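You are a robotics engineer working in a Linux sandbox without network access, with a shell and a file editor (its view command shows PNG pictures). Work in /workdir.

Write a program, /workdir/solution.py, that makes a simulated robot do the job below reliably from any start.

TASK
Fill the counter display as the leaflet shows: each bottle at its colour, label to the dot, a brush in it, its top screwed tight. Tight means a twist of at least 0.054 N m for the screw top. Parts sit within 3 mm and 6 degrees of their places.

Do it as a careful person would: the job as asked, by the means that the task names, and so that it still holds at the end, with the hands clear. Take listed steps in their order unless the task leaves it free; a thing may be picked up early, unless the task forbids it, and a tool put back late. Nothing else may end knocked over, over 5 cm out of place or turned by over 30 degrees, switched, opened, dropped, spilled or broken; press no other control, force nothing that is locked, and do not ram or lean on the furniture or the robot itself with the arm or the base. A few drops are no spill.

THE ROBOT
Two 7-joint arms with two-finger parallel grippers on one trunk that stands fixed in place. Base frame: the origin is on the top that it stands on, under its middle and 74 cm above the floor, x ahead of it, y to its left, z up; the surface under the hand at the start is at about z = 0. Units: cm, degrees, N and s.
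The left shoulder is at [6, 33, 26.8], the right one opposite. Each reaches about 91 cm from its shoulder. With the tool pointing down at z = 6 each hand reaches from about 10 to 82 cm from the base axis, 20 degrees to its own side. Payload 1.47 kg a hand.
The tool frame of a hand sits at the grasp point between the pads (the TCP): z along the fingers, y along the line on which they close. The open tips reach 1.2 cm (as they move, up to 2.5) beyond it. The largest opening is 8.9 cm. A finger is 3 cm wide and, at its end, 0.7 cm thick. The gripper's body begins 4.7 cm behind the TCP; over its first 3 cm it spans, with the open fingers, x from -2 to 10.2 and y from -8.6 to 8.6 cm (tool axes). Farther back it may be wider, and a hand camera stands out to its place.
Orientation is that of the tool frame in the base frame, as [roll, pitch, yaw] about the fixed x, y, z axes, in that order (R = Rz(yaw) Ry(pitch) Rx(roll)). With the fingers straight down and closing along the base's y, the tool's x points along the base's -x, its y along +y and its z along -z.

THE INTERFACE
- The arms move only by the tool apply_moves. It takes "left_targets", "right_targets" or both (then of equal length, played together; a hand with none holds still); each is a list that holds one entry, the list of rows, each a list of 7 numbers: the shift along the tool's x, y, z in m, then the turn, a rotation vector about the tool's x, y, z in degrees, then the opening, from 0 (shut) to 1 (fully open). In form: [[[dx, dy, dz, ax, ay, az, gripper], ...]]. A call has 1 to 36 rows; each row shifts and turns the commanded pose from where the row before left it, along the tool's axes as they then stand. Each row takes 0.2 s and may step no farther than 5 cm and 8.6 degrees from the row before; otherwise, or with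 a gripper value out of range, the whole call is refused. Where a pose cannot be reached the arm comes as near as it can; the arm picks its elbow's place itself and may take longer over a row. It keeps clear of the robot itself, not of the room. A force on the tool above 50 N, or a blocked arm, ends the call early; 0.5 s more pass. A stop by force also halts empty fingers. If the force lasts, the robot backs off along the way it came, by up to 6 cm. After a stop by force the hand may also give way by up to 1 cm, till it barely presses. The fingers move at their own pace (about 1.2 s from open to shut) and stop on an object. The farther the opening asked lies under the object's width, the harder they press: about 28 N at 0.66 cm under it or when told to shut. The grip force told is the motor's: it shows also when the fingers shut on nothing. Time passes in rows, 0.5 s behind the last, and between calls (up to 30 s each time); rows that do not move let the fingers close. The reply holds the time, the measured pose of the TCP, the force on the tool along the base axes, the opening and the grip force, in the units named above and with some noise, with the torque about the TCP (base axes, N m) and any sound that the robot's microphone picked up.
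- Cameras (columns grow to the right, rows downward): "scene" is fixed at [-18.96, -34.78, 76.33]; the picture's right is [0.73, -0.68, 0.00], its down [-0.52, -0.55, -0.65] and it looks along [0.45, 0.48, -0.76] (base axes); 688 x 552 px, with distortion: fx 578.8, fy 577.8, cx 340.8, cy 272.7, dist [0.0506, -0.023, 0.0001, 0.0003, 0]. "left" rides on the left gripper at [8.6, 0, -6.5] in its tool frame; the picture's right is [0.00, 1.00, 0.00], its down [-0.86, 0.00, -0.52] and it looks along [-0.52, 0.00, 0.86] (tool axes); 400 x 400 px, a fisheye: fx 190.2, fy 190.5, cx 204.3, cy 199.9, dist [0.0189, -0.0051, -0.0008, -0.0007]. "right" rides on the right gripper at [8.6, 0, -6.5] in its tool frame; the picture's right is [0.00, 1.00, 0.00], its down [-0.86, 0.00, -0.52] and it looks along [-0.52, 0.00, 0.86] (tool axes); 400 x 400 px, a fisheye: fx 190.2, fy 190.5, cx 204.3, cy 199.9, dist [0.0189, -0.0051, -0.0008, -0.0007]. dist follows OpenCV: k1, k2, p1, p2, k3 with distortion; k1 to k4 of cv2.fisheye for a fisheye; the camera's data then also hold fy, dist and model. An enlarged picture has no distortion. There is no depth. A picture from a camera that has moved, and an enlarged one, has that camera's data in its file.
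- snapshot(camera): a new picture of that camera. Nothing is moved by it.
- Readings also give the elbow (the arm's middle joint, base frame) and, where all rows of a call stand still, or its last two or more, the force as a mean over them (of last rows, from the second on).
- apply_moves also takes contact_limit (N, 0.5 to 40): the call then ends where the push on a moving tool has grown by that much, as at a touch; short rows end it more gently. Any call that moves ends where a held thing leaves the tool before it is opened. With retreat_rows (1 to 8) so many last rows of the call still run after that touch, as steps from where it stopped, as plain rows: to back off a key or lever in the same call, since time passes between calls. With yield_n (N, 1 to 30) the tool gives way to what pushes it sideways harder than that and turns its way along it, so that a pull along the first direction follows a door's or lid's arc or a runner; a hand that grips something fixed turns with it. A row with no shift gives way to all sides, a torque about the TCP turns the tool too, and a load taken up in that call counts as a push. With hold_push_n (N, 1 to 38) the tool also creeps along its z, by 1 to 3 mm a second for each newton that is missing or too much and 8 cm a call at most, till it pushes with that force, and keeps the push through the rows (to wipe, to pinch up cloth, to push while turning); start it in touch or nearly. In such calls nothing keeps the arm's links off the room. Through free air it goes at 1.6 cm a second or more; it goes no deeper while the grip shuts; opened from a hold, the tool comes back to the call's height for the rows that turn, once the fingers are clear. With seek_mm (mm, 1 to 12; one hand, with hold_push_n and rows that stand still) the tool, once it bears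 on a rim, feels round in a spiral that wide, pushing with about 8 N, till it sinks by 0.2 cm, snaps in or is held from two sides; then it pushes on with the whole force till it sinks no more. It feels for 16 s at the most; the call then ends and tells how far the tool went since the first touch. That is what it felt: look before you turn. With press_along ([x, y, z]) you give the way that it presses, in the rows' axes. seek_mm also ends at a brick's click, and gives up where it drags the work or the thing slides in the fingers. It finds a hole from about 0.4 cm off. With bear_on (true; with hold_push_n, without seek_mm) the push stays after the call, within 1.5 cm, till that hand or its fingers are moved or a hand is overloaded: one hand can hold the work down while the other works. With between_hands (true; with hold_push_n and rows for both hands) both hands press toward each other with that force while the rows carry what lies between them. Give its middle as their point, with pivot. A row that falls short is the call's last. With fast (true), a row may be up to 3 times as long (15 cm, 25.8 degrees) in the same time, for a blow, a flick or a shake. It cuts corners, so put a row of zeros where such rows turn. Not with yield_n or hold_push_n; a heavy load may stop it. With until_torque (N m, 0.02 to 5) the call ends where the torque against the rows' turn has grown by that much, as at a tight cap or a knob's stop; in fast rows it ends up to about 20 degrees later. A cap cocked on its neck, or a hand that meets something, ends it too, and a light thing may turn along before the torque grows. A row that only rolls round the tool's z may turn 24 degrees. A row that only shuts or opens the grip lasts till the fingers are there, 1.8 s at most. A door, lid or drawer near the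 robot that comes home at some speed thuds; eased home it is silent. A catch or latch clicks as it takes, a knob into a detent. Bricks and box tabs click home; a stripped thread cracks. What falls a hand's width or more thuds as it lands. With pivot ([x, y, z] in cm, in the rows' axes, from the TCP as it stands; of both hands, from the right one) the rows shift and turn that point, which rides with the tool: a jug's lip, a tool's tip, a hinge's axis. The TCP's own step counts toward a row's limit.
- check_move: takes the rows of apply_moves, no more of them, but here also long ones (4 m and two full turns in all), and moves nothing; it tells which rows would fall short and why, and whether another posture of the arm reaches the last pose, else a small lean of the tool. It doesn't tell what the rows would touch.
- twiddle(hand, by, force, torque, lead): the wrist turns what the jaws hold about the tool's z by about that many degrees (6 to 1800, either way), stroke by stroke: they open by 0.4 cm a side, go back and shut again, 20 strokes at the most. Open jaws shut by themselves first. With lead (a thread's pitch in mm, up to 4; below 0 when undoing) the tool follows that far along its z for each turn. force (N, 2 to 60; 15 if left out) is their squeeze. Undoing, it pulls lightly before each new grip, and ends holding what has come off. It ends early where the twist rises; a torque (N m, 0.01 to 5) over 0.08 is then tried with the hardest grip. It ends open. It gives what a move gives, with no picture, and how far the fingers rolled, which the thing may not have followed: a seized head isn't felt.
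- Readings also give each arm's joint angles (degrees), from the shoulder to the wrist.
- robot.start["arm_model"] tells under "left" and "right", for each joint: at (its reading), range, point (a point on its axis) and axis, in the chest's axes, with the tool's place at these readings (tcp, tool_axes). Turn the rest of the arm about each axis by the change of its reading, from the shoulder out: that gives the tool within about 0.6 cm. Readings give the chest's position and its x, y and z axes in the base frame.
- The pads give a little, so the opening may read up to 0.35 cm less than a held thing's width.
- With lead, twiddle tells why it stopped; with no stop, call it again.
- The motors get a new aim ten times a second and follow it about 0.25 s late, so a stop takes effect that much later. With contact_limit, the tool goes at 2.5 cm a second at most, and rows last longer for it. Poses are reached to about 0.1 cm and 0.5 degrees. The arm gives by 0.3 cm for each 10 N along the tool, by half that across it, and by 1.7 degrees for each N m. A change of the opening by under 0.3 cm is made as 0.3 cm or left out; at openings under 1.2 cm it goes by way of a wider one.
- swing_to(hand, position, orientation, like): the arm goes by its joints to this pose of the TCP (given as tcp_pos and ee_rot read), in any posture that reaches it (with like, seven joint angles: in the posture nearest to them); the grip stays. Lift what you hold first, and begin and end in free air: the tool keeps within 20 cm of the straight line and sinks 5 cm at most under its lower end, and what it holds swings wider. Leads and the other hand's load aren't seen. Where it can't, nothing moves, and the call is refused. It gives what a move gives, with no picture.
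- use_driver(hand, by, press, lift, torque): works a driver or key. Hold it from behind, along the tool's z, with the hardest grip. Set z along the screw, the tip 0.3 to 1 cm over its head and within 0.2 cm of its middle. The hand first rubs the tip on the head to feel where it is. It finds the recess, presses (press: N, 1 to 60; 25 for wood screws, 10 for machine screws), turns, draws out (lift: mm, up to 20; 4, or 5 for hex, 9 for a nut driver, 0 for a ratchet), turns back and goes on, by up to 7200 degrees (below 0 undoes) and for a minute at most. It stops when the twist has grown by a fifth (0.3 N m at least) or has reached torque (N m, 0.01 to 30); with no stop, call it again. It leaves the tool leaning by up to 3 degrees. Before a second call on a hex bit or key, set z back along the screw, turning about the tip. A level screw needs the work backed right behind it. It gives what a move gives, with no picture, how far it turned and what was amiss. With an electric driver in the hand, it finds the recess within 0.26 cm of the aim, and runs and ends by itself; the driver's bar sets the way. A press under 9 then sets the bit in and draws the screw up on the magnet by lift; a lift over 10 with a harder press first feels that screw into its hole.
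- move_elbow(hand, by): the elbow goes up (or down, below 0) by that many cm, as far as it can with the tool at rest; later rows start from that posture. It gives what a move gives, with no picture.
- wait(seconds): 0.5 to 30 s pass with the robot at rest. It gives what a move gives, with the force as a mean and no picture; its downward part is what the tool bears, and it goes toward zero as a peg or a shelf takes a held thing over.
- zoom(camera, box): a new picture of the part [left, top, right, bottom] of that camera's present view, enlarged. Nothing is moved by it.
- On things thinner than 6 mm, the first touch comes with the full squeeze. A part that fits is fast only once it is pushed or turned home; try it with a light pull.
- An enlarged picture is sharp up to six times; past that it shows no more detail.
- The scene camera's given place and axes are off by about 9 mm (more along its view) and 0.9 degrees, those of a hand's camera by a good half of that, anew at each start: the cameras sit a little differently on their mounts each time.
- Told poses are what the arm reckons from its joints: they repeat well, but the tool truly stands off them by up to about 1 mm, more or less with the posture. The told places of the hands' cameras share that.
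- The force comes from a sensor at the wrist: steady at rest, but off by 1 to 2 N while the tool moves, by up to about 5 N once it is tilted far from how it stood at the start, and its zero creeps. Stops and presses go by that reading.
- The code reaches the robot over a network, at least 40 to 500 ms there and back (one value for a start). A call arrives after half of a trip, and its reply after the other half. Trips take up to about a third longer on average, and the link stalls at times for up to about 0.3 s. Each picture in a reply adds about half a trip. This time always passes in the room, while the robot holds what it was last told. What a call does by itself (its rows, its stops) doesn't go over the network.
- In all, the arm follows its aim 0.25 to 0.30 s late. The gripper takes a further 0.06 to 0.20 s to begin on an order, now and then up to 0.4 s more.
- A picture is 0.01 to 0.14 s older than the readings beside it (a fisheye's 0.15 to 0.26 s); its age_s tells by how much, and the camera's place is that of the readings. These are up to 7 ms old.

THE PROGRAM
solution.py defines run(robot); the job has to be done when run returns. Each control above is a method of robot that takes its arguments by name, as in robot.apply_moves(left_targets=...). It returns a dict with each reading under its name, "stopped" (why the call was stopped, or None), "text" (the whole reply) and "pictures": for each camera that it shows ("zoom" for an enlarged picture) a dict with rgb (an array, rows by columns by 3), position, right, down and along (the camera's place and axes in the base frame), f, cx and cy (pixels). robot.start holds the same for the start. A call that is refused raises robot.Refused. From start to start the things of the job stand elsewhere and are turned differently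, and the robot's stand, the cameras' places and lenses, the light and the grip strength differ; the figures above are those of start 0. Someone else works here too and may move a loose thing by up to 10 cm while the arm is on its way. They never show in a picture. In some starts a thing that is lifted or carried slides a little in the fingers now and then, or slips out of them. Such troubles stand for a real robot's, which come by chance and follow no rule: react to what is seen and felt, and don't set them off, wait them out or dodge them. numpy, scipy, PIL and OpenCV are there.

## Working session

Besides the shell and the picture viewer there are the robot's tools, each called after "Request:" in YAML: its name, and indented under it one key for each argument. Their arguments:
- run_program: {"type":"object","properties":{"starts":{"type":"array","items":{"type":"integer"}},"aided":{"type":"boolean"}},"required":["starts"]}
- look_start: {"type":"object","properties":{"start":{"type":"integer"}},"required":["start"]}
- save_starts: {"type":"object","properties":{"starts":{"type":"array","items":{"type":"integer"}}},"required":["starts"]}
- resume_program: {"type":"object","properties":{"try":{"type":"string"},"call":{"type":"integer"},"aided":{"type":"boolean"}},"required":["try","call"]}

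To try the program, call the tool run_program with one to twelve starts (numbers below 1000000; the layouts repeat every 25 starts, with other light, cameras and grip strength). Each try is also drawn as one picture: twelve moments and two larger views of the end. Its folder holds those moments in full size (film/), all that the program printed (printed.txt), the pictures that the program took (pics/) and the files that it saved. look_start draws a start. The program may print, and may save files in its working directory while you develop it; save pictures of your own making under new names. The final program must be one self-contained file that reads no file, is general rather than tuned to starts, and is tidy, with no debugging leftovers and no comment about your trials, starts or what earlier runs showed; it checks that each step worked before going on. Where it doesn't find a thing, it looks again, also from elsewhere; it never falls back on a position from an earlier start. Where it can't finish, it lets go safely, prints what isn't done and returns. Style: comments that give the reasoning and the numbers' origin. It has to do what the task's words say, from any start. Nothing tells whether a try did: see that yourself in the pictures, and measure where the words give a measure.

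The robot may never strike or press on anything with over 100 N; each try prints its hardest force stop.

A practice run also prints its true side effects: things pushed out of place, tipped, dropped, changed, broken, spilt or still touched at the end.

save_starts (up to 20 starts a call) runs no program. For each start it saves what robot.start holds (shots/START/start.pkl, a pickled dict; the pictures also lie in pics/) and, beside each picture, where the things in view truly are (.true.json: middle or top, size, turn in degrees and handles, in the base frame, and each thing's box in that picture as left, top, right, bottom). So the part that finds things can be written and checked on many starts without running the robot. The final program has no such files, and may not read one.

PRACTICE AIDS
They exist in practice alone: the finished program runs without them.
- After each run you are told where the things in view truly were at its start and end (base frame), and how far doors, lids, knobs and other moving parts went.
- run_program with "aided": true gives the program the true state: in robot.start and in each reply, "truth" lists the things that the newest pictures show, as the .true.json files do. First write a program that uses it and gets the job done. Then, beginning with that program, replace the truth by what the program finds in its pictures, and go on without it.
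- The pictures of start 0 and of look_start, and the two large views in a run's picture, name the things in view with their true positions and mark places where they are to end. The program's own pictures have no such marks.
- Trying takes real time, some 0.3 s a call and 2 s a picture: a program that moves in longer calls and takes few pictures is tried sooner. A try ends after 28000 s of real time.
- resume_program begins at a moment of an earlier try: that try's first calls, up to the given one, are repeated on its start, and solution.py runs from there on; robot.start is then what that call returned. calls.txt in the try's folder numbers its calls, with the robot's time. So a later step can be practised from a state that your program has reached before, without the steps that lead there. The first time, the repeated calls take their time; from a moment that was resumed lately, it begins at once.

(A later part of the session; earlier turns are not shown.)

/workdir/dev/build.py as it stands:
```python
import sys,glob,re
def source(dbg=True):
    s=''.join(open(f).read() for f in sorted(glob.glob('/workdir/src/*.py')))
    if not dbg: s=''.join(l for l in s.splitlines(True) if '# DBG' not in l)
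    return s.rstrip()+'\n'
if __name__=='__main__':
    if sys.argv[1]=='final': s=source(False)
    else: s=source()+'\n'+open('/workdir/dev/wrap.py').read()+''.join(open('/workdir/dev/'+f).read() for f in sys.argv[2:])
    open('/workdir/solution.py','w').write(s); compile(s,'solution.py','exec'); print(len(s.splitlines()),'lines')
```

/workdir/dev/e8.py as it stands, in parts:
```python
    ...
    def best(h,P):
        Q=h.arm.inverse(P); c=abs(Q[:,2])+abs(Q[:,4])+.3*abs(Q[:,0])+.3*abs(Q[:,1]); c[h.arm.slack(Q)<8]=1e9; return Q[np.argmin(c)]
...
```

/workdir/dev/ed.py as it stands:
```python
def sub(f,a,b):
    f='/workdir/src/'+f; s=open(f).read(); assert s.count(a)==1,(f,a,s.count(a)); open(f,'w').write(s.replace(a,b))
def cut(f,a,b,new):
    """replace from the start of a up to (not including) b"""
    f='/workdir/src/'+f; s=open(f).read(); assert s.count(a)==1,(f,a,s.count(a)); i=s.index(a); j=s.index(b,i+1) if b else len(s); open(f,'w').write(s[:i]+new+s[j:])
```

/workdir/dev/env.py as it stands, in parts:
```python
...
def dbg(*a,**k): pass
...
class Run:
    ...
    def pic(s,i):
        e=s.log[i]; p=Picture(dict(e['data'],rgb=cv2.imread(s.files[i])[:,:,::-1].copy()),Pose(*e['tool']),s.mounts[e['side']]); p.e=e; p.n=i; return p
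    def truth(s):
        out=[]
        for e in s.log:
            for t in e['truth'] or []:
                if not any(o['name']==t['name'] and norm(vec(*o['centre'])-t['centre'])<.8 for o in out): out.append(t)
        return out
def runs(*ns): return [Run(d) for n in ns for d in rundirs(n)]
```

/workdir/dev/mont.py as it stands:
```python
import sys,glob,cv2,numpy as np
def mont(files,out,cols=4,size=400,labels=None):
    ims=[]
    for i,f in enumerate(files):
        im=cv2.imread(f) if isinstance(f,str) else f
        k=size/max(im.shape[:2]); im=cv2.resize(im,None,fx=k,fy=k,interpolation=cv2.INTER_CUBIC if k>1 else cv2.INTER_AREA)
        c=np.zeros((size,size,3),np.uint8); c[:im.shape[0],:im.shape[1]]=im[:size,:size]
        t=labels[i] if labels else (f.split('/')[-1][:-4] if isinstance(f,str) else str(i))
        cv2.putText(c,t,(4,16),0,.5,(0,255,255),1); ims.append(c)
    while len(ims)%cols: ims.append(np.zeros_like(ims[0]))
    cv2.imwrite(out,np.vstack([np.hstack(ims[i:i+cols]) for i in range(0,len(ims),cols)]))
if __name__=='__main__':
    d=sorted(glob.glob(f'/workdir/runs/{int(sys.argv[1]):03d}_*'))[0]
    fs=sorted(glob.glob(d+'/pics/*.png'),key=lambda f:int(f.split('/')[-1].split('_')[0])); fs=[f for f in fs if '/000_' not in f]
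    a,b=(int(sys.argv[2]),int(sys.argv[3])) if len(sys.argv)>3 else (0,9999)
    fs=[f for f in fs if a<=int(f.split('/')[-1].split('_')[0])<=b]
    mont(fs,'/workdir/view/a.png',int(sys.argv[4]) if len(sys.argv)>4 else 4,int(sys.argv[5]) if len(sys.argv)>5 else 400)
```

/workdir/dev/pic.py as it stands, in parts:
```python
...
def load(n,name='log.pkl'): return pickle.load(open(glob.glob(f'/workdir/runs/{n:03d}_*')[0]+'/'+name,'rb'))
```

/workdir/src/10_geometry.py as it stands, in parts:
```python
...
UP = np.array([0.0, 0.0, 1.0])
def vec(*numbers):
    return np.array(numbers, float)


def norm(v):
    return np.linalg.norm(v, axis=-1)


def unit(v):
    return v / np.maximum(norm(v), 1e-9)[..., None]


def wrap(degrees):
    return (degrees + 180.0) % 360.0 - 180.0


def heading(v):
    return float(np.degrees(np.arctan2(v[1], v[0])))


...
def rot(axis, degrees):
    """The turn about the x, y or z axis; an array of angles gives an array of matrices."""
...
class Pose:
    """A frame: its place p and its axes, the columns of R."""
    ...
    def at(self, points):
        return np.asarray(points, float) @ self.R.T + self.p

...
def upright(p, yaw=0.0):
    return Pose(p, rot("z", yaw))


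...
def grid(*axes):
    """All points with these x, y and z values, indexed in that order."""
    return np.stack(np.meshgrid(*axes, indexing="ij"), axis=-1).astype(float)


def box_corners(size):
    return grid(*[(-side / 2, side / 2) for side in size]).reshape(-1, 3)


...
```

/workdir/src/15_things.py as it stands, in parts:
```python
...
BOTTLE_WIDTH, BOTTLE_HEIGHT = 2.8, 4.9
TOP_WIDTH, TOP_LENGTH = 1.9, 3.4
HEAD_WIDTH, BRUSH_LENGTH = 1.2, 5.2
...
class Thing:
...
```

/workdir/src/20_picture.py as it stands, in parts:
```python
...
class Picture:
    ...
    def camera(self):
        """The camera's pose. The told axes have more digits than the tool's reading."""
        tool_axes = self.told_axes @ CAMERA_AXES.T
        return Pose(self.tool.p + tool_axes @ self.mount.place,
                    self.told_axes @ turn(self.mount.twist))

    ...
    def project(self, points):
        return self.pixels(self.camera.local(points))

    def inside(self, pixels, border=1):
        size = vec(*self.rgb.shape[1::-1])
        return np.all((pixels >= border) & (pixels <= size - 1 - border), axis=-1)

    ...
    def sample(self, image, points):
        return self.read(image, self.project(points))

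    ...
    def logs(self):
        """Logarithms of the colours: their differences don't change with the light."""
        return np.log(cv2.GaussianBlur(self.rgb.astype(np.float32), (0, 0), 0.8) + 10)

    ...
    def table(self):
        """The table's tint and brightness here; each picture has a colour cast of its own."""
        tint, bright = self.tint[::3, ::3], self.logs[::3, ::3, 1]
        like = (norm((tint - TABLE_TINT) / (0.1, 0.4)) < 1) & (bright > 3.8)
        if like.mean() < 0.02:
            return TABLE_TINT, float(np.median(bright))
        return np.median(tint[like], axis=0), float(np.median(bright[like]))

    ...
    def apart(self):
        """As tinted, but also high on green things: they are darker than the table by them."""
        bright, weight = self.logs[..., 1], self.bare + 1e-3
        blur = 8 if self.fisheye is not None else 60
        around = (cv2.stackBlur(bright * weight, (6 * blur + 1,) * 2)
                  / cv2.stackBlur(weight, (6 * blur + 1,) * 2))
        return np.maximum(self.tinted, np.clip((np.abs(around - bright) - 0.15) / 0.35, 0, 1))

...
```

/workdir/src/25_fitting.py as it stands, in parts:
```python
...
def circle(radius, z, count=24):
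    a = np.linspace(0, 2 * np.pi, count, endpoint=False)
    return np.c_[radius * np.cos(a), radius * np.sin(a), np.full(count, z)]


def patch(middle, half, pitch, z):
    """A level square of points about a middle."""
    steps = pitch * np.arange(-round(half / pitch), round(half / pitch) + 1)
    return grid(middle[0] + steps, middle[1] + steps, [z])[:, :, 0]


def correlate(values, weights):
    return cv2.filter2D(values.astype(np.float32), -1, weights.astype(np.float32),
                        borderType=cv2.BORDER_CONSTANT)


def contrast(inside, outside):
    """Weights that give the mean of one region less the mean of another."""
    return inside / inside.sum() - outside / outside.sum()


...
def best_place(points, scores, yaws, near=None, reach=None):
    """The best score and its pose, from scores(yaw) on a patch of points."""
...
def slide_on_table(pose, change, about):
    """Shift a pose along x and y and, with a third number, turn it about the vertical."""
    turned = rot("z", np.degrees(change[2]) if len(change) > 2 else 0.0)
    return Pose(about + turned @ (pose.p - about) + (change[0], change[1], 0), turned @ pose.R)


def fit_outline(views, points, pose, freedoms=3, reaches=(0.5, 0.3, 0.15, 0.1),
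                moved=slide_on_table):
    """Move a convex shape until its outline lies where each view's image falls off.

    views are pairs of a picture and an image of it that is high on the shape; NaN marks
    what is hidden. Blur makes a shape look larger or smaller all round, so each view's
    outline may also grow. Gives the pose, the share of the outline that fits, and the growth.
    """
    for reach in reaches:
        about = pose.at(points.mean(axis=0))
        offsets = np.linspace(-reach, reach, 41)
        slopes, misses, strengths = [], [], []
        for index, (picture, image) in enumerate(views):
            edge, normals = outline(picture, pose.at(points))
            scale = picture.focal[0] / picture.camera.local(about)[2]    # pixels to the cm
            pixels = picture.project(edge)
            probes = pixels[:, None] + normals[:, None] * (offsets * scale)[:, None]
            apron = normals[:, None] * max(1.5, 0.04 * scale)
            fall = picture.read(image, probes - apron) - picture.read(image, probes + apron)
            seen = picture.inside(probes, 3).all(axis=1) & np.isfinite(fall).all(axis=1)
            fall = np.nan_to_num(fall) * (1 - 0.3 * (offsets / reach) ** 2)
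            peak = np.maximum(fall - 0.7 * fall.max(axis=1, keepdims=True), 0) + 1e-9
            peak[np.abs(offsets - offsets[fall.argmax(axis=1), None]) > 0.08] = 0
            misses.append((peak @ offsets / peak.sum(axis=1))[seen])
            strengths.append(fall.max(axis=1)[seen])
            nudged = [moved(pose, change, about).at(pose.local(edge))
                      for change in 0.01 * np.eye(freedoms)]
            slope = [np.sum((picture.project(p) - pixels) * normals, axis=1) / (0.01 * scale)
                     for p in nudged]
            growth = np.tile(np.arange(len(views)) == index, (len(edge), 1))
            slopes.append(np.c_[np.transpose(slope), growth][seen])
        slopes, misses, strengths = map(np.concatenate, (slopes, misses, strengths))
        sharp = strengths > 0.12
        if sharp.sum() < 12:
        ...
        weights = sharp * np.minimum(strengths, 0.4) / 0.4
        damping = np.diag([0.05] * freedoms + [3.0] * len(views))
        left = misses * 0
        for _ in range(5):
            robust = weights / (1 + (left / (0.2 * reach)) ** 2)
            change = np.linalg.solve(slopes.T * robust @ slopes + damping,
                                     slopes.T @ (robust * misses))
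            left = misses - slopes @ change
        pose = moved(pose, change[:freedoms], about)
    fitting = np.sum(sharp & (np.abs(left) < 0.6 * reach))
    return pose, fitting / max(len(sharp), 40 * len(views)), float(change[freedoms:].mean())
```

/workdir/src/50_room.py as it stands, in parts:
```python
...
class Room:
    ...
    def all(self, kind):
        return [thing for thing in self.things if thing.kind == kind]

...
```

```bash
cd /workdir; cat > src/66_close.py <<'E'
# ======================================================================================
# Telling small things apart in enlarged pictures
# ======================================================================================

def cylinder(radius, bottom, top):
    return np.vstack([circle(radius, bottom), circle(radius, top)])


# The convex part of each thing that stands out. Of a bottle it is the polish in the glass.
CORES = {"bottle": box_corners((2.4, 2.4, 3.15)) + (0, 0, 1.875),
         "top": cylinder(TOP_WIDTH / 2, 0, TOP_LENGTH),
         "brush": cylinder(HEAD_WIDTH / 2, BRUSH_LENGTH - 1, BRUSH_LENGTH)}
STEM = cylinder(0.17, 0, BRUSH_LENGTH - 1)

# How a thing can rest with its core over the origin, and the yaws that look different.
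LYING = {"bottle": Pose((-1.875, 0, BOTTLE_WIDTH / 2), rot("y", 90)),
         "top": Pose((-TOP_LENGTH / 2, 0, TOP_WIDTH / 2), rot("y", 90)),
         "brush": Pose((-4.7, 0, 0.15), rot("y", 84))}
STANCES = [("bottle", Pose(), range(0, 90, 10)), ("top", Pose(), [0]),
           ("bottle", LYING["bottle"], range(0, 180, 10)), ("top", LYING["top"], range(0, 180, 10)),
           ("brush", LYING["brush"], range(0, 360, 6))]


def match_shape(pictures, kind, stance, yaws, near, reach):
    """The score and pose at which a thing's silhouettes fit the pictures best."""
    pitch, half = 0.1, 60
    points = patch(near, reach + 6, pitch, 1.0)
    shown = [np.where(p.inside(p.project(points)), p.sample(p.apart, points), 0.3)
             for p in pictures]

    def scores(yaw):
        pose, total = upright(near * (1, 1, 0), yaw) @ stance, 0.0
        for picture, image in zip(pictures, shown):
            eye, mask = picture.camera.p, np.zeros((2 * half + 1,) * 2, np.uint8)
            for part in [CORES[kind]] + [STEM] * (kind == "brush"):
                rays = pose.at(part) - eye
                cells = ((eye + rays * (1.0 - eye[2]) / rays[:, 2:]) - near)[:, 1::-1] / pitch + half
                cv2.fillConvexPoly(mask, cv2.convexHull(np.int32(cells * 8)), 1, shift=3)
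            rim = cv2.dilate(mask, np.ones((3, 3)), iterations=5) - mask
            total = total + correlate(image, contrast(mask, rim.astype(float))) / len(pictures)
        return total

    score, place = best_place(points, scores, yaws, near, reach)
    return score, place @ stance


def refine(pictures, thing):
    """Fit a thing's outline; gives its pose and the share of the outline that fits."""
    is_round = thing.kind != "bottle" and abs(thing.pose.R[2, 2]) > 0.9
    pose, fitting, growth = fit_outline([(picture, picture.apart) for picture in pictures],
                                        CORES[thing.kind], thing.pose, 2 if is_round else 3)
    dbg("refine", thing.kind, pose.p, fitting, growth)  # DBG
    return pose, fitting, growth


E
cat > dev/t15.py <<'E'
from env import *
def cases(ns=(19,)):
  for r in runs(*ns):
    z=[i for i,e in enumerate(r.log) if e['tag']=='view' and e['args'][1]==5]
    T=r.truth()
    for key,g in itertools.groupby(z,key=lambda i:tuple(r.log[i]['args'][0])):
        c=vec(*key); near=[t for t in T if norm(vec(*t['centre'][:2])-c[:2])<2 and t['name'] in('square bottle','screw top')]
        yield r,list(g),c,(near[0] if near else None)
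if __name__=='__main__':
  out=[]
  for r,g,c,t in cases():
    P=[r.pic(i) for i in g]; t0=time.time()
    res=[match_shape(P,k,s,y,c,2.0) for k,s,y in STANCES]; sc=np.array([s for s,_ in res]); b=sc.argmax(); th=Thing(STANCES[b][0],res[b][1])
    th.pose,f,gr=refine(P,th)
    want=None if t is None else 0 if 'bottle' in t['name'] else 1 if t['centre'][2]>1.3 else 3
    e=None if t is None else (th.middle-t['centre'])[:2]
    ye=0 if t is None or want==1 else (th.pose.yaw-t['yaw']+45)%90-45 if want==0 else (heading(th.pose.R[:,2])-t['yaw']+90)%180-90
    out.append((r.n,g,want,b,sc,f,gr,e,ye,th.kind,th.pose.p,th.pose.R,t))
    if want!=b or f<.75 or norm(e)>.2 or abs(ye)>2.5: print(r.n,g,want,b,sc,'%.2f %.2f'%(f,gr),e,round(ye,1),c[:2] if t is None else '')
  print(time.time()-t0)
  pickle.dump(out,open('/tmp/ex.pkl','wb'))
  for w in(0,1,3):
    o=[x for x in out if x[2]==w==x[3]]; print(w,len(o),'score',np.mean([x[4] for x in o],0),'minmargin',min(np.diff(np.sort(x[4]))[-1] for x in o),'fit',np.mean([x[5:7] for x in o],0),'err',np.std([x[7] for x in o],0),np.std([x[8] for x in o]))
E
cd dev; python3 t15.py
```

```text
3 [43, 44, 45] 0 0 [0.73 0.43 0.67 0.51 0.33] 0.58 0.02 [0.08 0.07] 0.4 
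3 [46, 47, 48] 0 0 [0.64 0.42 0.58 0.46 0.27] 0.70 0.02 [-0.02 -0.03] -0.5 
3 [49, 50, 51] None 3 [0.46 0.41 0.58 0.74 0.37] 0.71 -0.01 None 0 [ 38.82 -16.46]
3 [55, 56, 57] 0 0 [0.71 0.43 0.63 0.46 0.28] 0.54 0.01 [ 0.04 -0.03] -1.2 
3 [58, 59, 60] None 3 [0.48 0.42 0.62 0.78 0.38] 0.73 -0.01 None 0 [22.32 -0.62]
3 [61, 62, 63] 3 3 [0.51 0.45 0.61 0.77 0.37] 0.64 -0.02 [0.02 0.04] 0.4 
3 [64, 65, 66] None 1 [0.51 0.79 0.52 0.53 0.34] 0.92 -0.01 None 0 [18.69  6.31]
3 [67, 68, 69] None 0 [0.57 0.53 0.54 0.55 0.37] 0.45 0.00 None 0 [49.71  8.62]
3 [70, 71, 72] None 3 [0.52 0.43 0.68 0.72 0.37] 0.79 -0.01 None 0 [36.18  9.28]
3 [73, 74, 75] 0 0 [0.62 0.42 0.6  0.48 0.31] 0.67 -0.02 [ 0.05 -0.  ] -0.5 
3 [76, 77, 78] 0 0 [0.68 0.39 0.65 0.49 0.32] 0.55 -0.00 [0.06 0.04] -0.5 
3 [79, 80, 81] 0 0 [0.62 0.38 0.61 0.49 0.27] 0.61 -0.01 [0.   0.01] 0.5 
5 [43, 44, 45] 0 0 [0.7  0.46 0.68 0.55 0.34] 0.56 0.02 [-0.1   0.01] -0.6 
5 [46, 47, 48] 0 0 [0.56 0.36 0.52 0.39 0.26] 0.63 -0.01 [-0.02  0.02] -0.1 
5 [59, 60, 61] None 3 [0.58 0.5  0.66 0.74 0.38] 0.67 -0.02 None 0 [35.19 40.96]
5 [62, 63, 64] 0 0 [0.71 0.47 0.65 0.51 0.3 ] 0.61 -0.01 [ 0.02 -0.01] 0.3 
5 [68, 69, 70] 0 0 [0.69 0.38 0.62 0.47 0.31] 0.52 0.01 [0.11 0.07] -0.0 
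5 [74, 75, 76] 0 0 [0.64 0.4  0.63 0.46 0.27] 0.54 -0.02 [0.01 0.04] 0.3 
5 [77, 78, 79] None 2 [0. 0. 0. 0. 0.] 0.00 0.00 None 0 [-3.09 66.7 ]
9 [43, 44, 45] 0 0 [0.67 0.48 0.66 0.51 0.31] 0.55 0.01 [ 0.05 -0.01] 0.3 
9 [46, 47, 48] 0 0 [0.58 0.37 0.55 0.4  0.29] 0.58 0.05 [ 0.21 -0.07] 0.9 
9 [49, 50, 51] None 0 [0.51 0.43 0.51 0.48 0.34] 0.31 -0.00 None 0 [49.71 -8.21]
9 [55, 56, 57] 3 3 [0.44 0.44 0.57 0.75 0.38] 0.74 -0.02 [ 0.01 -0.09] -0.4 
9 [58, 59, 60] 0 0 [0.69 0.42 0.64 0.48 0.32] 0.59 0.00 [-0.02  0.2 ] 0.2 
9 [61, 62, 63] None 3 [0.49 0.38 0.62 0.71 0.33] 0.81 -0.02 None 0 [23.97 44.59]
9 [64, 65, 66] None 3 [0.47 0.4  0.6  0.73 0.36] 0.70 -0.01 None 0 [30.57 47.23]
9 [67, 68, 69] 0 0 [0.64 0.39 0.6  0.48 0.31] 0.55 0.02 [0.05 0.14] 0.8 
9 [70, 71, 72] 0 0 [0.71 0.41 0.63 0.46 0.33] 0.68 0.02 [ 0.04 -0.02] -0.5 
9 [73, 74, 75] 0 0 [0.58 0.38 0.53 0.42 0.28] 0.60 -0.01 [-0.03 -0.09] -1.2 
13 [43, 44, 45] None 4 [0.09 0.07 0.06 0.11 0.27] 0.28 -0.00 None 0 [ -1.11 -36.92]
13 [46, 47, 48] 0 0 [0.65 0.47 0.62 0.5  0.35] 0.39 0.01 [ 0.06 -0.09] -0.1 
13 [49, 50, 51] 0 0 [0.63 0.39 0.63 0.48 0.29] 0.67 -0.00 [-0.05  0.04] -0.1 
13 [55, 56, 57] None 3 [0.48 0.4  0.61 0.74 0.34] 0.79 -0.01 None 0 [38.82 14.23]
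13 [58, 59, 60] None 1 [0.5  0.81 0.49 0.56 0.35] 0.89 -0.02 None 0 [19.35 21.49]
13 [61, 62, 63] None 3 [0.5  0.43 0.61 0.78 0.36] 0.73 -0.00 None 0 [31.23 21.82]
13 [67, 68, 69] None 0 [0.55 0.53 0.53 0.51 0.35] 0.45 -0.00 None 0 [49.38 28.09]
13 [70, 71, 72] None 3 [0.6  0.54 0.69 0.76 0.41] 0.96 -0.02 None 0 [33.54 32.38]
13 [73, 74, 75] 0 0 [0.71 0.44 0.68 0.51 0.28] 0.73 0.01 [ 0.01 -0.02] 0.6 
13 [76, 77] None 4 [0.17 0.19 0.2  0.24 0.29] 0.27 0.00 None 0 [-0.78 37.33]
17 [41, 42, 43] 0 2 [0.63 0.51 0.65 0.51 0.33] 0.40 -0.02 [ 0.74 -0.3 ] 1.8 
17 [44, 45, 46] 0 0 [0.6  0.47 0.57 0.48 0.3 ] 0.74 0.03 [ 0.06 -0.13] 0.3 
17 [47, 48, 49] None 1 [0.55 0.57 0.55 0.56 0.38] 0.51 0.02 None 0 [ 49.71 -18.11]
17 [53, 54, 55] 3 3 [0.44 0.39 0.58 0.71 0.39] 0.65 -0.00 [0.07 0.04] 0.1 
17 [56, 57, 58] None 3 [0.55 0.45 0.65 0.78 0.39] 0.74 -0.01 None 0 [26.61 22.48]
17 [59, 60, 61] None 1 [0.51 0.79 0.49 0.54 0.32] 0.88 -0.01 None 0 [36.51 23.47]
17 [62, 63, 64] None 3 [0.44 0.39 0.57 0.76 0.36] 0.69 -0.01 None 0 [20.01 24.13]
17 [65, 66, 67] None 1 [0.49 0.76 0.47 0.54 0.31] 0.83 -0.02 None 0 [34.86 36.01]
17 [68, 69, 70] 0 0 [0.66 0.43 0.62 0.47 0.32] 0.53 0.01 [-0.02 -0.17] 0.1 
17 [71, 72, 73] 0 2 [0.5  0.37 0.59 0.49 0.31] 0.50 -0.01 [0.37 0.08] 3.2 
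17 [74, 75, 76] 0 2 [0.62 0.36 0.63 0.44 0.34] 0.61 0.01 [-0.05  0.02] 1.3 
20 [41, 42, 43] 0 0 [0.63 0.42 0.61 0.47 0.29] 0.59 -0.00 [0.07 0.08] 0.7 
20 [44, 45, 46] 0 2 [0.57 0.38 0.57 0.42 0.23] 0.45 -0.02 [-0.04  0.35] 0.4 
20 [47, 48, 49] 3 3 [0.46 0.38 0.63 0.71 0.37] 0.70 -0.00 [0.09 0.06] -0.4 
20 [56, 57, 58] None 3 [0.47 0.48 0.58 0.77 0.4 ] 0.88 -0.01 None 0 [19.02 38.65]
20 [59, 60, 61] None 3 [0.57 0.46 0.65 0.75 0.41] 0.76 -0.02 None 0 [32.22 40.63]
20 [62, 63, 64] 0 0 [0.71 0.46 0.65 0.53 0.31] 0.68 0.02 [-0.05  0.09] 0.4 
20 [65, 66, 67] 0 0 [0.6  0.39 0.59 0.47 0.29] 0.68 -0.03 [-0.15 -0.05] -0.1 
20 [68, 69, 70] 0 0 [0.63 0.42 0.6  0.47 0.28] 0.52 -0.02 [-0.22 -0.05] 0.3 
20 [71, 72, 73] None 2 [0. 0. 0. 0. 0.] 0.00 0.00 None 0 [-1.11 62.41]
21 [43, 44, 45] 0 0 [0.61 0.38 0.53 0.38 0.24] 0.54 0.01 [ 0.05 -0.01] -0.2 
21 [46, 47, 48] 0 0 [0.69 0.47 0.65 0.52 0.3 ] 0.43 -0.01 [0.03 0.02] -0.3 
21 [49, 50, 51] None 1 [0.58 0.58 0.56 0.57 0.37] 0.56 0.01 None 0 [49.71 -8.21]
21 [52, 53, 54] None 2 [0.21 0.19 0.25 0.24 0.19] 0.20 0.00 None 0 [6.15 2.35]
21 [58, 59, 60] 3 3 [0.44 0.43 0.55 0.77 0.38] 0.64 -0.01 [-0.07 -0.07] -0.3 
21 [61, 62, 63] None 3 [0.47 0.36 0.6  0.72 0.36] 0.76 -0.02 None 0 [34.86 39.31]
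21 [67, 68, 69] 3 3 [0.36 0.33 0.5  0.61 0.35] 0.65 -0.03 [-0.06  0.07] 0.2 
21 [70, 71, 72] 0 0 [0.7  0.39 0.63 0.49 0.3 ] 0.53 -0.00 [ 0.04 -0.02] 0.6 
21 [73, 74, 75] None 3 [0.41 0.39 0.56 0.73 0.36] 0.81 -0.01 None 0 [24.3  50.53]
21 [76, 77, 78] 0 0 [0.69 0.4  0.64 0.48 0.31] 0.72 0.04 [-0.02  0.04] 0.8 
21 [79, 80, 81] 0 0 [0.62 0.35 0.59 0.45 0.31] 0.66 -0.01 [0.11 0.06] 0.4 
24 [43, 44, 45] 0 0 [0.69 0.43 0.65 0.48 0.27] 0.47 -0.00 [-0.04 -0.03] 0.1 
24 [46, 47, 48] 0 0 [0.57 0.35 0.54 0.37 0.26] 0.70 0.00 [-0.03  0.13] -1.1 
24 [49, 50, 51] 3 3 [0.46 0.37 0.62 0.72 0.37] 0.72 0.00 [0.08 0.11] -0.7 
24 [52, 53, 54] None 3 [0.56 0.51 0.66 0.73 0.43] 0.90 -0.03 None 0 [37.17 -5.24]
24 [55, 56, 57] None 3 [0.41 0.37 0.55 0.73 0.35] 0.61 -0.00 None 0 [32.22 -1.61]
24 [58, 59, 60] 1 1 [0.48 0.65 0.46 0.44 0.3 ] 0.73 -0.01 [-0.    0.07] 0 
24 [61, 62, 63] None 3 [0.51 0.44 0.59 0.8  0.37] 0.88 -0.00 None 0 [28.59  2.02]
24 [64, 65, 66] 0 0 [0.72 0.4  0.64 0.5  0.28] 0.54 0.03 [-0.    0.03] -0.2 
24 [67, 68, 69] None 3 [0.48 0.53 0.59 0.78 0.4 ] 0.87 -0.02 None 0 [14.73  7.63]
24 [70, 71, 72] None 0 [0.56 0.49 0.55 0.51 0.36] 0.48 -0.00 None 0 [49.38  8.29]
24 [73, 74] 0 0 [0.71 0.47 0.64 0.51 0.36] 0.69 0.00 [0.   0.08] 0.2 
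24 [75, 76, 77] 0 0 [0.68 0.39 0.62 0.45 0.27] 0.61 0.01 [0.06 0.04] -0.4 
0.8021030426025391
0 37 score [0.66 0.41 0.62 0.47 0.3 ] minmargin 0.005763828754425049 fit [0.6  0.01] err [0.07 0.07] 0.5372865717763486
1 4 score [0.53 0.72 0.51 0.53 0.34] minmargin 0.15942692756652832 fit [ 0.83 -0.01] err [0.02 0.04] 0.0
3 18 score [0.47 0.44 0.59 0.74 0.38] minmargin 0.03169822692871094 fit [ 0.79 -0.02] err [0.05 0.05] 0.2992077471566622
```

```bash
cd /workdir; cat > dev/t16.py <<'E'
from env import *
out=pickle.load(open('/tmp/ex.pkl','rb')); R={r.n:r for r in runs(19)}; ims=[]
for n,g,want,b,sc,f,gr,e,ye,kind,p,Rm,t in out:
    if (n,g[0]) not in[(3,73),(3,79),(5,46),(3,61),(9,58),(17,71)]: continue
    for i in g:
        P=R[n].pic(i); c=P.project(Pose(p,Rm).at((0,0,2))).astype(int); h=int(P.focal[0]*3/norm(P.camera.p-p)); s=np.s_[max(c[1]-h,0):c[1]+h,max(c[0]-h,0):c[0]+h]
        im=P.rgb[:,:,::-1].copy(); hull=cv2.convexHull(np.int32(P.project(Pose(p,Rm).at(CORES[kind]))*8)); cv2.polylines(im,[hull],True,(0,255,255),1,cv2.LINE_AA,3)
        ims+=[im[s],np.uint8(255*np.dstack([P.apart,P.tinted,P.tinted]))[s]]
mont(ims,'/workdir/view/a.png',6,280); print(P.rgb.shape)
E
cd dev; python3 t16.py
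```

```text
(400, 400, 3)
```

View /workdir/view/a.png

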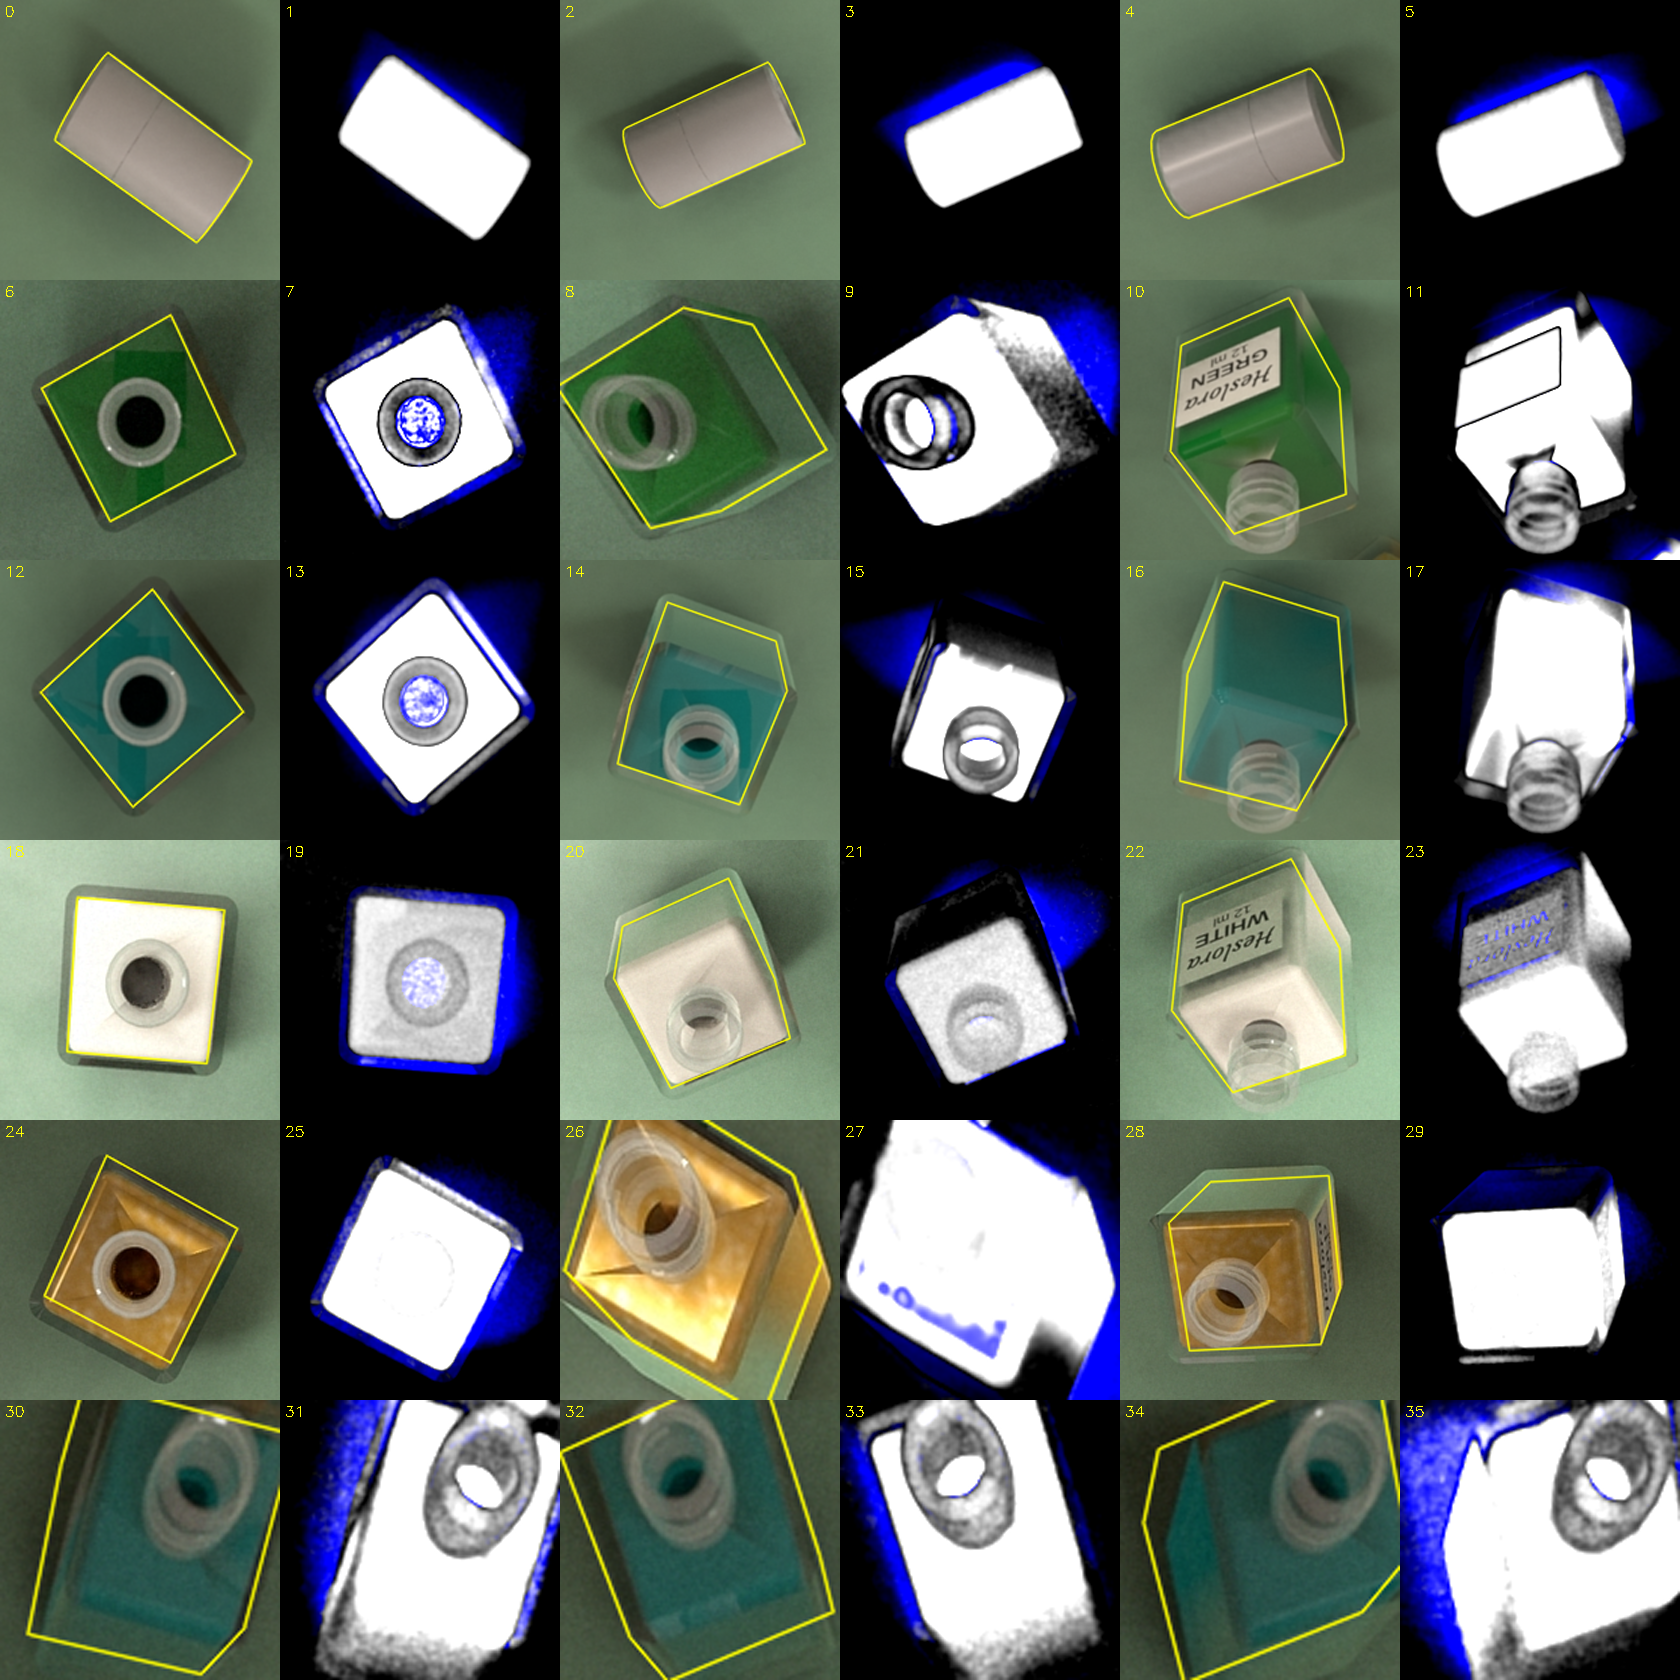

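```bash
cd /workdir/dev; python3 - <<'E'
from ed import *
cut('20_picture.py','''        bright, weight = self.logs''','''        return np.maximum(self.tinted''','''        bright, weight = self.logs[..., 1], self.bare + 1e-3
        around = cv2.GaussianBlur(bright * weight, (0, 0), 8) / cv2.GaussianBlur(weight, (0, 0), 8)
''')
sub('20_picture.py','"""As tinted, but also high on green things: they are darker than the table by them."""','"""As tinted, for whole pictures: a small green thing shows mainly by being dark."""')
cut('66_close.py','def match_shape',None,'''def plain_part(kind, pose):
    """The core's points that can be relied on: a bottle's glass sides mirror the table."""
    points = CORES[kind]
    return points[np.argsort(pose.at(points)[:, 2])[4:]] if kind == "bottle" else points


def match_shape(pictures, kind, stance, yaws, near, reach):
    """The score and pose at which a thing's silhouettes fit the pictures best."""
    pitch, half = 0.1, 60
    points = patch(near, reach + 6, pitch, 1.0)
    shown = [np.where(p.inside(p.project(points)), p.sample(p.tinted, points), 0.3)
             for p in pictures]
    stem = [STEM] if kind == "brush" else []

    def shadow(parts, pose, eye):
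        mask = np.zeros((2 * half + 1,) * 2, np.uint8)
        for part in parts:
            rays = pose.at(part) - eye
            cells = (eye + rays * (1.0 - eye[2]) / rays[:, 2:] - near)[:, 1::-1] / pitch + half
            cv2.fillConvexPoly(mask, cv2.convexHull(np.int32(cells * 8)), 1, shift=3)
        return mask

    def scores(yaw):
        pose, total = upright(near * (1, 1, 0), yaw) @ stance, 0.0
        for picture, image in zip(pictures, shown):
            plain = shadow([plain_part(kind, pose)] + stem, pose, picture.camera.p)
            whole = shadow([CORES[kind]] + stem, pose, picture.camera.p)
            rim = cv2.dilate(whole, np.ones((3, 3)), iterations=4) - whole
            total = total + correlate(image, contrast(plain, rim.astype(float))) / len(pictures)
        return total

    score, place = best_place(points, scores, yaws, near, reach)
    return score, place @ stance


def refine(pictures, thing):
    """Fit a thing's outline; gives its pose and the share of the outline that fits."""
    is_round = thing.kind != "bottle" and abs(thing.pose.R[2, 2]) > 0.9
    pose, fitting, growth = fit_outline([(picture, picture.tinted) for picture in pictures],
                                        plain_part(thing.kind, thing.pose), thing.pose,
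                                        2 if is_round else 3, (0.4, 0.25, 0.15, 0.1))
    dbg("refine", thing.kind, pose.p, fitting, growth)  # DBG
    return pose, fitting, growth


''')
E
cat > t15.py <<'E'
from env import *
def cases(ns=(19,)):
  for r in runs(*ns):
    z=[i for i,e in enumerate(r.log) if e['tag']=='view' and e['args'][1]==5]
    T=r.truth()
    for key,g in itertools.groupby(z,key=lambda i:tuple(r.log[i]['args'][0])):
        c=vec(*key); near=[t for t in T if norm(vec(*t['centre'][:2])-c[:2])<2 and t['name'] in('square bottle','screw top')]
        yield r,list(g),c,(near[0] if near else None)
if __name__=='__main__':
  out=[]
  for r,g,c,t in cases():
    P=[r.pic(i) for i in g]; t0=time.time()
    res=[match_shape(P[:1],k,s,y,c,2.0) for k,s,y in STANCES]; sc1=np.array([s for s,_ in res])
    res=[match_shape(P,k,s,y,c,2.0) for k,s,y in STANCES]; sc=np.array([s for s,_ in res]); b=sc.argmax(); th=Thing(STANCES[b][0],res[b][1])
    th.pose,f,gr=refine(P[:1],th)
    others=[refine([p],th) for p in P[1:]]
    want=None if t is None else 0 if 'bottle' in t['name'] else 1 if t['centre'][2]>1.3 else 3
    e=None if t is None else (th.middle-t['centre'])[:2]
    ye=0 if t is None or want==1 else (th.pose.yaw-t['yaw']+45)%90-45 if want==0 else (heading(th.pose.R[:,2])-t['yaw']+90)%180-90
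    out.append((r.n,g,want,b,sc,f,gr,e,ye,th.kind,th.pose.p,th.pose.R,t,sc1,[(np.degrees(np.arccos(unit(p.camera.p-th.middle)[2])),(o[0].p-th.pose.p)@unit((p.camera.p-th.middle)*(1,1,0)),norm(o[0].p-th.pose.p),o[1],o[2]) for p,o in zip(P[1:],others)]))
    if (want is not None and (want!=b or norm(e)>.2 or abs(ye)>2.5)) or (sc.max()>.3 and (f<.7 or sc1.argmax()!=b or sc.max()<.7)): print(r.n,g[0],want,b,sc,sc1,'%.2f %.2f'%(f,gr),e,round(ye,1),c[:2].round() if t is None else '')
  pickle.dump(out,open('/tmp/ex.pkl','wb'))
  for w in(0,1,3):
    o=[x for x in out if x[3]==w and x[4].max()>.7]; print(w,len(o),'score',np.mean([x[4] for x in o],0),np.mean([x[13] for x in o],0),'fit',np.mean([x[5:7] for x in o],0),'err',np.std([x[7] for x in o if x[7] is not None],0),np.std([x[8] for x in o if x[7] is not None]))
    a=np.array([y for x in o for y in x[14]])
    for lo,hi in((0,30),(30,60)): m=(a[:,0]>lo)&(a[:,0]<hi); print('   ',lo,m.sum(),np.median(a[m],0),np.percentile(a[m,2],90),np.percentile(a[m,3],10))
E
python3 t15.py
```

```text
3 67 None 0 [0.61 0.59 0.6  0.58 0.36] [0.61 0.59 0.6  0.58 0.36] 0.36 0.01 None 0 [50.  9.]
3 73 0 0 [0.69 0.39 0.65 0.46 0.33] [0.73 0.32 0.68 0.44 0.42] 0.97 0.01 [ 0.06 -0.02] -0.3 
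9 49 None 0 [0.61 0.47 0.6  0.51 0.35] [0.63 0.48 0.6  0.53 0.42] 0.31 -0.00 None 0 [50. -8.]
9 67 0 0 [0.65 0.38 0.65 0.46 0.32] [0.77 0.35 0.68 0.46 0.38] 0.95 0.00 [-0.02  0.05] 0.6 
13 67 None 0 [0.61 0.56 0.59 0.56 0.35] [0.62 0.6  0.6  0.57 0.37] 0.34 0.00 None 0 [49. 28.]
17 47 None 1 [0.58 0.66 0.57 0.63 0.37] [0.6  0.66 0.58 0.63 0.36] 0.58 -0.02 None 0 [ 50. -18.]
17 71 0 0 [0.67 0.37 0.63 0.49 0.3 ] [0.67 0.4  0.63 0.52 0.36] 0.69 0.01 [-0.06 -0.11] 0.4 
17 74 0 2 [0.69 0.34 0.7  0.41 0.34] [0.75 0.33 0.66 0.44 0.4 ] 0.66 0.06 [-0.25  0.16] 0.4 
20 65 0 0 [0.7  0.37 0.68 0.44 0.27] [0.75 0.35 0.66 0.46 0.39] 0.95 0.01 [-0.15 -0.07] 0.0 
20 68 0 0 [0.7  0.4  0.65 0.45 0.29] [0.74 0.36 0.67 0.47 0.39] 0.95 0.01 [-0.09  0.  ] 0.2 
21 43 0 0 [0.84 0.37 0.65 0.37 0.22] [0.88 0.43 0.76 0.57 0.39] 0.66 0.04 [-0.04  0.13] -0.5 
21 49 None 1 [0.58 0.66 0.58 0.65 0.38] [0.6  0.66 0.59 0.63 0.36] 0.59 -0.02 None 0 [50. -8.]
21 52 None 2 [0.21 0.19 0.32 0.23 0.19] [0.34 0.22 0.29 0.49 0.42] 0.50 0.00 None 0 [6. 2.]
21 79 0 2 [0.65 0.34 0.66 0.43 0.29] [0.69 0.38 0.72 0.48 0.4 ] 0.67 0.05 [0.27 0.06] 0.4 
24 70 None 0 [0.61 0.55 0.6  0.55 0.34] [0.62 0.59 0.6  0.58 0.37] 0.45 0.00 None 0 [49.  8.]
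24 75 0 0 [0.69 0.39 0.66 0.43 0.28] [0.74 0.35 0.67 0.45 0.39] 0.98 0.00 [-0.05 -0.13] 0.4 
0 33 score [0.82 0.42 0.7  0.46 0.3 ] [0.83 0.41 0.73 0.54 0.38] fit [0.92 0.03] err [0.05 0.07] 0.3825832403885711
    0 29 [20.04  0.09  0.1   0.83  0.05] 0.14396045015226475 0.746875
    30 36 [40.29  0.07  0.12  0.6   0.03] 0.2334930197296288 0.4296875
1 8 score [0.51 0.8  0.51 0.51 0.31] [0.47 0.91 0.4  0.49 0.37] fit [1.   0.01] err [0.03 0.06] 0.0
    0 6 [19.72  0.02  0.03  1.   -0.01] 0.05830652786052176 0.9140625
    30 10 [40.12  0.    0.07  1.   -0.03] 0.10589829199316454 0.9890625
3 37 score [0.35 0.46 0.55 0.85 0.37] [0.58 0.64 0.68 0.9  0.42] fit [ 0.97 -0.01] err [0.05 0.06] 0.2733946690231488
    0 18 [19.38 -0.03  0.04  0.98 -0.01] 0.06627273553770852 0.934375
    30 54 [38.71 -0.04  0.07  0.98 -0.02] 0.13415671891305 0.8484375
```

```bash
cd /workdir/dev; python3 - <<'E'
from ed import *
sub('25_fitting.py','''def fit_outline(views, points, pose, freedoms=3, reaches=(0.5, 0.3, 0.15, 0.1),
                moved=slide_on_table):''','''def fit_outline(views, points, pose, freedoms=3, reaches=(0.4, 0.25, 0.15, 0.1), far_only=False):''')
sub('25_fitting.py','''    views are pairs of a picture and an image of it that is high on the shape; NaN marks
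    what is hidden. Blur makes a shape look larger or smaller all round, so each view's
    outline may also grow. Gives the pose, the share of the outline that fits, and the growth.
''','''    views are pairs of a picture and an image of it that is high on the shape. Blur makes a
    shape look larger or smaller all round, so each view's outline may also grow. far_only
    leaves out the edges of an upper face under which the thing's side is seen.
    Gives the pose, the share of the outline that fits, and the growth.
''')
sub('25_fitting.py','''            seen = picture.inside(probes, 3).all(axis=1) & np.isfinite(fall).all(axis=1)
            fall = np.nan_to_num(fall) * (1 - 0.3 * (offsets / reach) ** 2)
''','''            seen = picture.inside(probes, 3).all(axis=1)
            if far_only:
                seen &= np.sum((picture.project(edge - UP) - pixels) * normals, axis=1) < 0.15 * scale
            fall *= 1 - 0.3 * (offsets / reach) ** 2
''')
sub('25_fitting.py','nudged = [moved(pose','nudged = [slide_on_table(pose')
sub('25_fitting.py','pose = moved(pose','pose = slide_on_table(pose')
sub('25_fitting.py','40 * len(views)','(24 if far_only else 40) * len(views)')
cut('66_close.py','def refine',None,'''def refine(pictures, thing):
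    """Fit a thing's outline; gives its pose and the share of the outline that fits."""
    is_round = thing.kind != "bottle" and abs(thing.pose.R[2, 2]) > 0.9
    pose, fitting, growth = fit_outline([(picture, picture.tinted) for picture in pictures],
                                        plain_part(thing.kind, thing.pose), thing.pose,
                                        2 if is_round else 3, far_only=thing.kind == "bottle")
    return pose, fitting * (abs(growth) < 0.12), growth


def recognise(pictures, near, reach):
    """The small thing that stands or lies about here, and how well it fits, from 0 to 1."""
    found = []
    for kind, stance, yaws in STANCES:
        score, pose = match_shape(pictures, kind, stance, yaws, near, reach)
        pose, fitting, _ = refine(pictures, Thing(kind, pose))
        found.append(((score + fitting) / 2, Thing(kind, pose)))
    dbg("recognise", near, np.array([score for score, _ in found]))  # DBG
    return max(found, key=lambda pair: pair[0])


''')
sub('66_close.py','box_corners((2.4, 2.4, 3.15))','box_corners((2.44, 2.44, 3.15))')
E
cat > t17.py <<'E'
from t15 import *
import env
last=[]
env.dbg=lambda *a: last.append(a)
out=[]
for r,g,c,t in cases():
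    P=[r.pic(i) for i in g]
    s1,th1=recognise(P[:1],c,2); sc1=last[-1][2]; s,th=recognise(P,c,2); sc=last[-1][2]; b=sc.argmax()
    th.pose=refine(P[:1],th)[0]; others=[refine([p],th) for p in P[1:]]
    e=None if t is None else (th.middle-t['centre'])[:2]
    out.append((r.n,g,b,sc,sc1,e,th.kind,th.pose.p,th.pose.R,t,[(np.degrees(np.arccos(unit(p.camera.p-th.middle)[2])),(o[0].p-th.pose.p)@unit((p.camera.p-th.middle)*(1,1,0)),norm(o[0].p-th.pose.p),o[1],o[2]) for p,o in zip(P[1:],others)]))
    if s>.3 and (s<.7 or s1<.75 or sc1.argmax()!=b or np.diff(np.sort(sc1))[-1]<.08): print(r.n,g[0],b,sc,sc1,e,c[:2].round() if t is None else '')
pickle.dump(out,open('/tmp/ex.pkl','wb'))
o=[x for x in out if x[2]==0 and x[5] is not None]; print(np.std([x[5] for x in o],0))
a=np.array([y for x in o for y in x[10]])
for lo,hi in((0,30),(30,60)): m=(a[:,0]>lo)&(a[:,0]<hi); print('   ',lo,m.sum(),np.median(a[m],0),np.percentile(a[m,2],90),np.percentile(a[m,3],10))
E
python3 t17.py
```

```text
3 67 1 [0.55 0.57 0.51 0.54 0.39] [0.55 0.58 0.56 0.56 0.41] None [50.  9.]
9 49 3 [0.45 0.37 0.45 0.5  0.37] [0.5  0.41 0.49 0.51 0.44] None [50. -8.]
9 67 0 [0.7  0.34 0.55 0.35 0.39] [0.85 0.41 0.69 0.49 0.49] [-0.02  0.05] 
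13 67 3 [0.45 0.51 0.49 0.52 0.4 ] [0.54 0.61 0.5  0.56 0.41] None [49. 28.]
17 47 1 [0.45 0.64 0.47 0.59 0.26] [0.49 0.62 0.48 0.56 0.4 ] None [ 50. -18.]
21 49 1 [0.46 0.59 0.47 0.58 0.4 ] [0.48 0.63 0.47 0.57 0.4 ] None [50. -8.]
21 79 0 [0.7  0.37 0.54 0.3  0.28] [0.81 0.43 0.71 0.5  0.43] [0.08 0.08] 
24 70 0 [0.5  0.5  0.49 0.49 0.39] [0.57 0.57 0.52 0.56 0.39] None [49.  8.]
[0.06 0.08]
    0 34 [20.1   0.04  0.06  0.91  0.02] 0.11685888354382 0.7659574468085106
    30 47 [40.18  0.07  0.11  0.84  0.  ] 0.21714295539143016 0.6472537053182215
```

```bash
cd /workdir/dev; python3 - <<'E'
from ed import *
sub('66_close.py','box_corners((2.44, 2.44, 3.15)) + (0, 0, 1.875)','box_corners((2.44, 2.44, 3.06)) + (0, 0, 1.83)')
sub('66_close.py','Pose((-1.875,','Pose((-1.83,')
E
cat > t18.py <<'E'
from env import *
out=pickle.load(open('/tmp/ex.pkl','rb')); R={r.n:r for r in runs(19)}; A=[];B=[]
for n,g,b,sc,sc1,e,kind,p,Rm,t,_ in out:
    if sc.max()<.69: continue
    pose=Pose(p,Rm)
    for i in g:
        P=R[n].pic(i)
        if b==0 and t:
            for k in range(4):
                F=pose@upright((0,0,0),90*k); c=unit(P.camera.p-F.at((0,-1.4,1.7)))@-F.R[:,1]
                if c<.15: continue
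                pts=F.at(grid(np.arange(-1.5,1.5,.025),[-1.4],np.arange(3.6,0,-.025))[:,0].swapaxes(0,1))
                A.append((abs(wrap(F.yaw-t['yaw']))<30,c,P.sample(P.rgb,pts)[:,:,::-1].copy()))
        if b==3:
            for k in range(2):
                F=pose if k==0 else pose@Pose((0,0,3.4),rot('x',180)); c=unit(P.camera.p-F.p)@-F.R[:,2]
                if c<.2: continue
                pts=F.at(patch((0,0),1.1,.025,0)); B.append((c,P.sample(P.rgb,pts)[:,:,::-1].copy()))
L=sorted([a for a in A if a[0]],key=lambda a:a[1]); N=sorted([a for a in A if not a[0]],key=lambda a:a[1])[::2]; B.sort(key=lambda b:b[0])
ims=[a[2] for a in L+N]+[b[1] for b in B]
mont(ims,'/workdir/view/a.png',16,110,['%.2f'%a[1] for a in L+N]+['%.2f'%b[0] for b in B])
E
python3 t18.py
```

```text
(no output)
```

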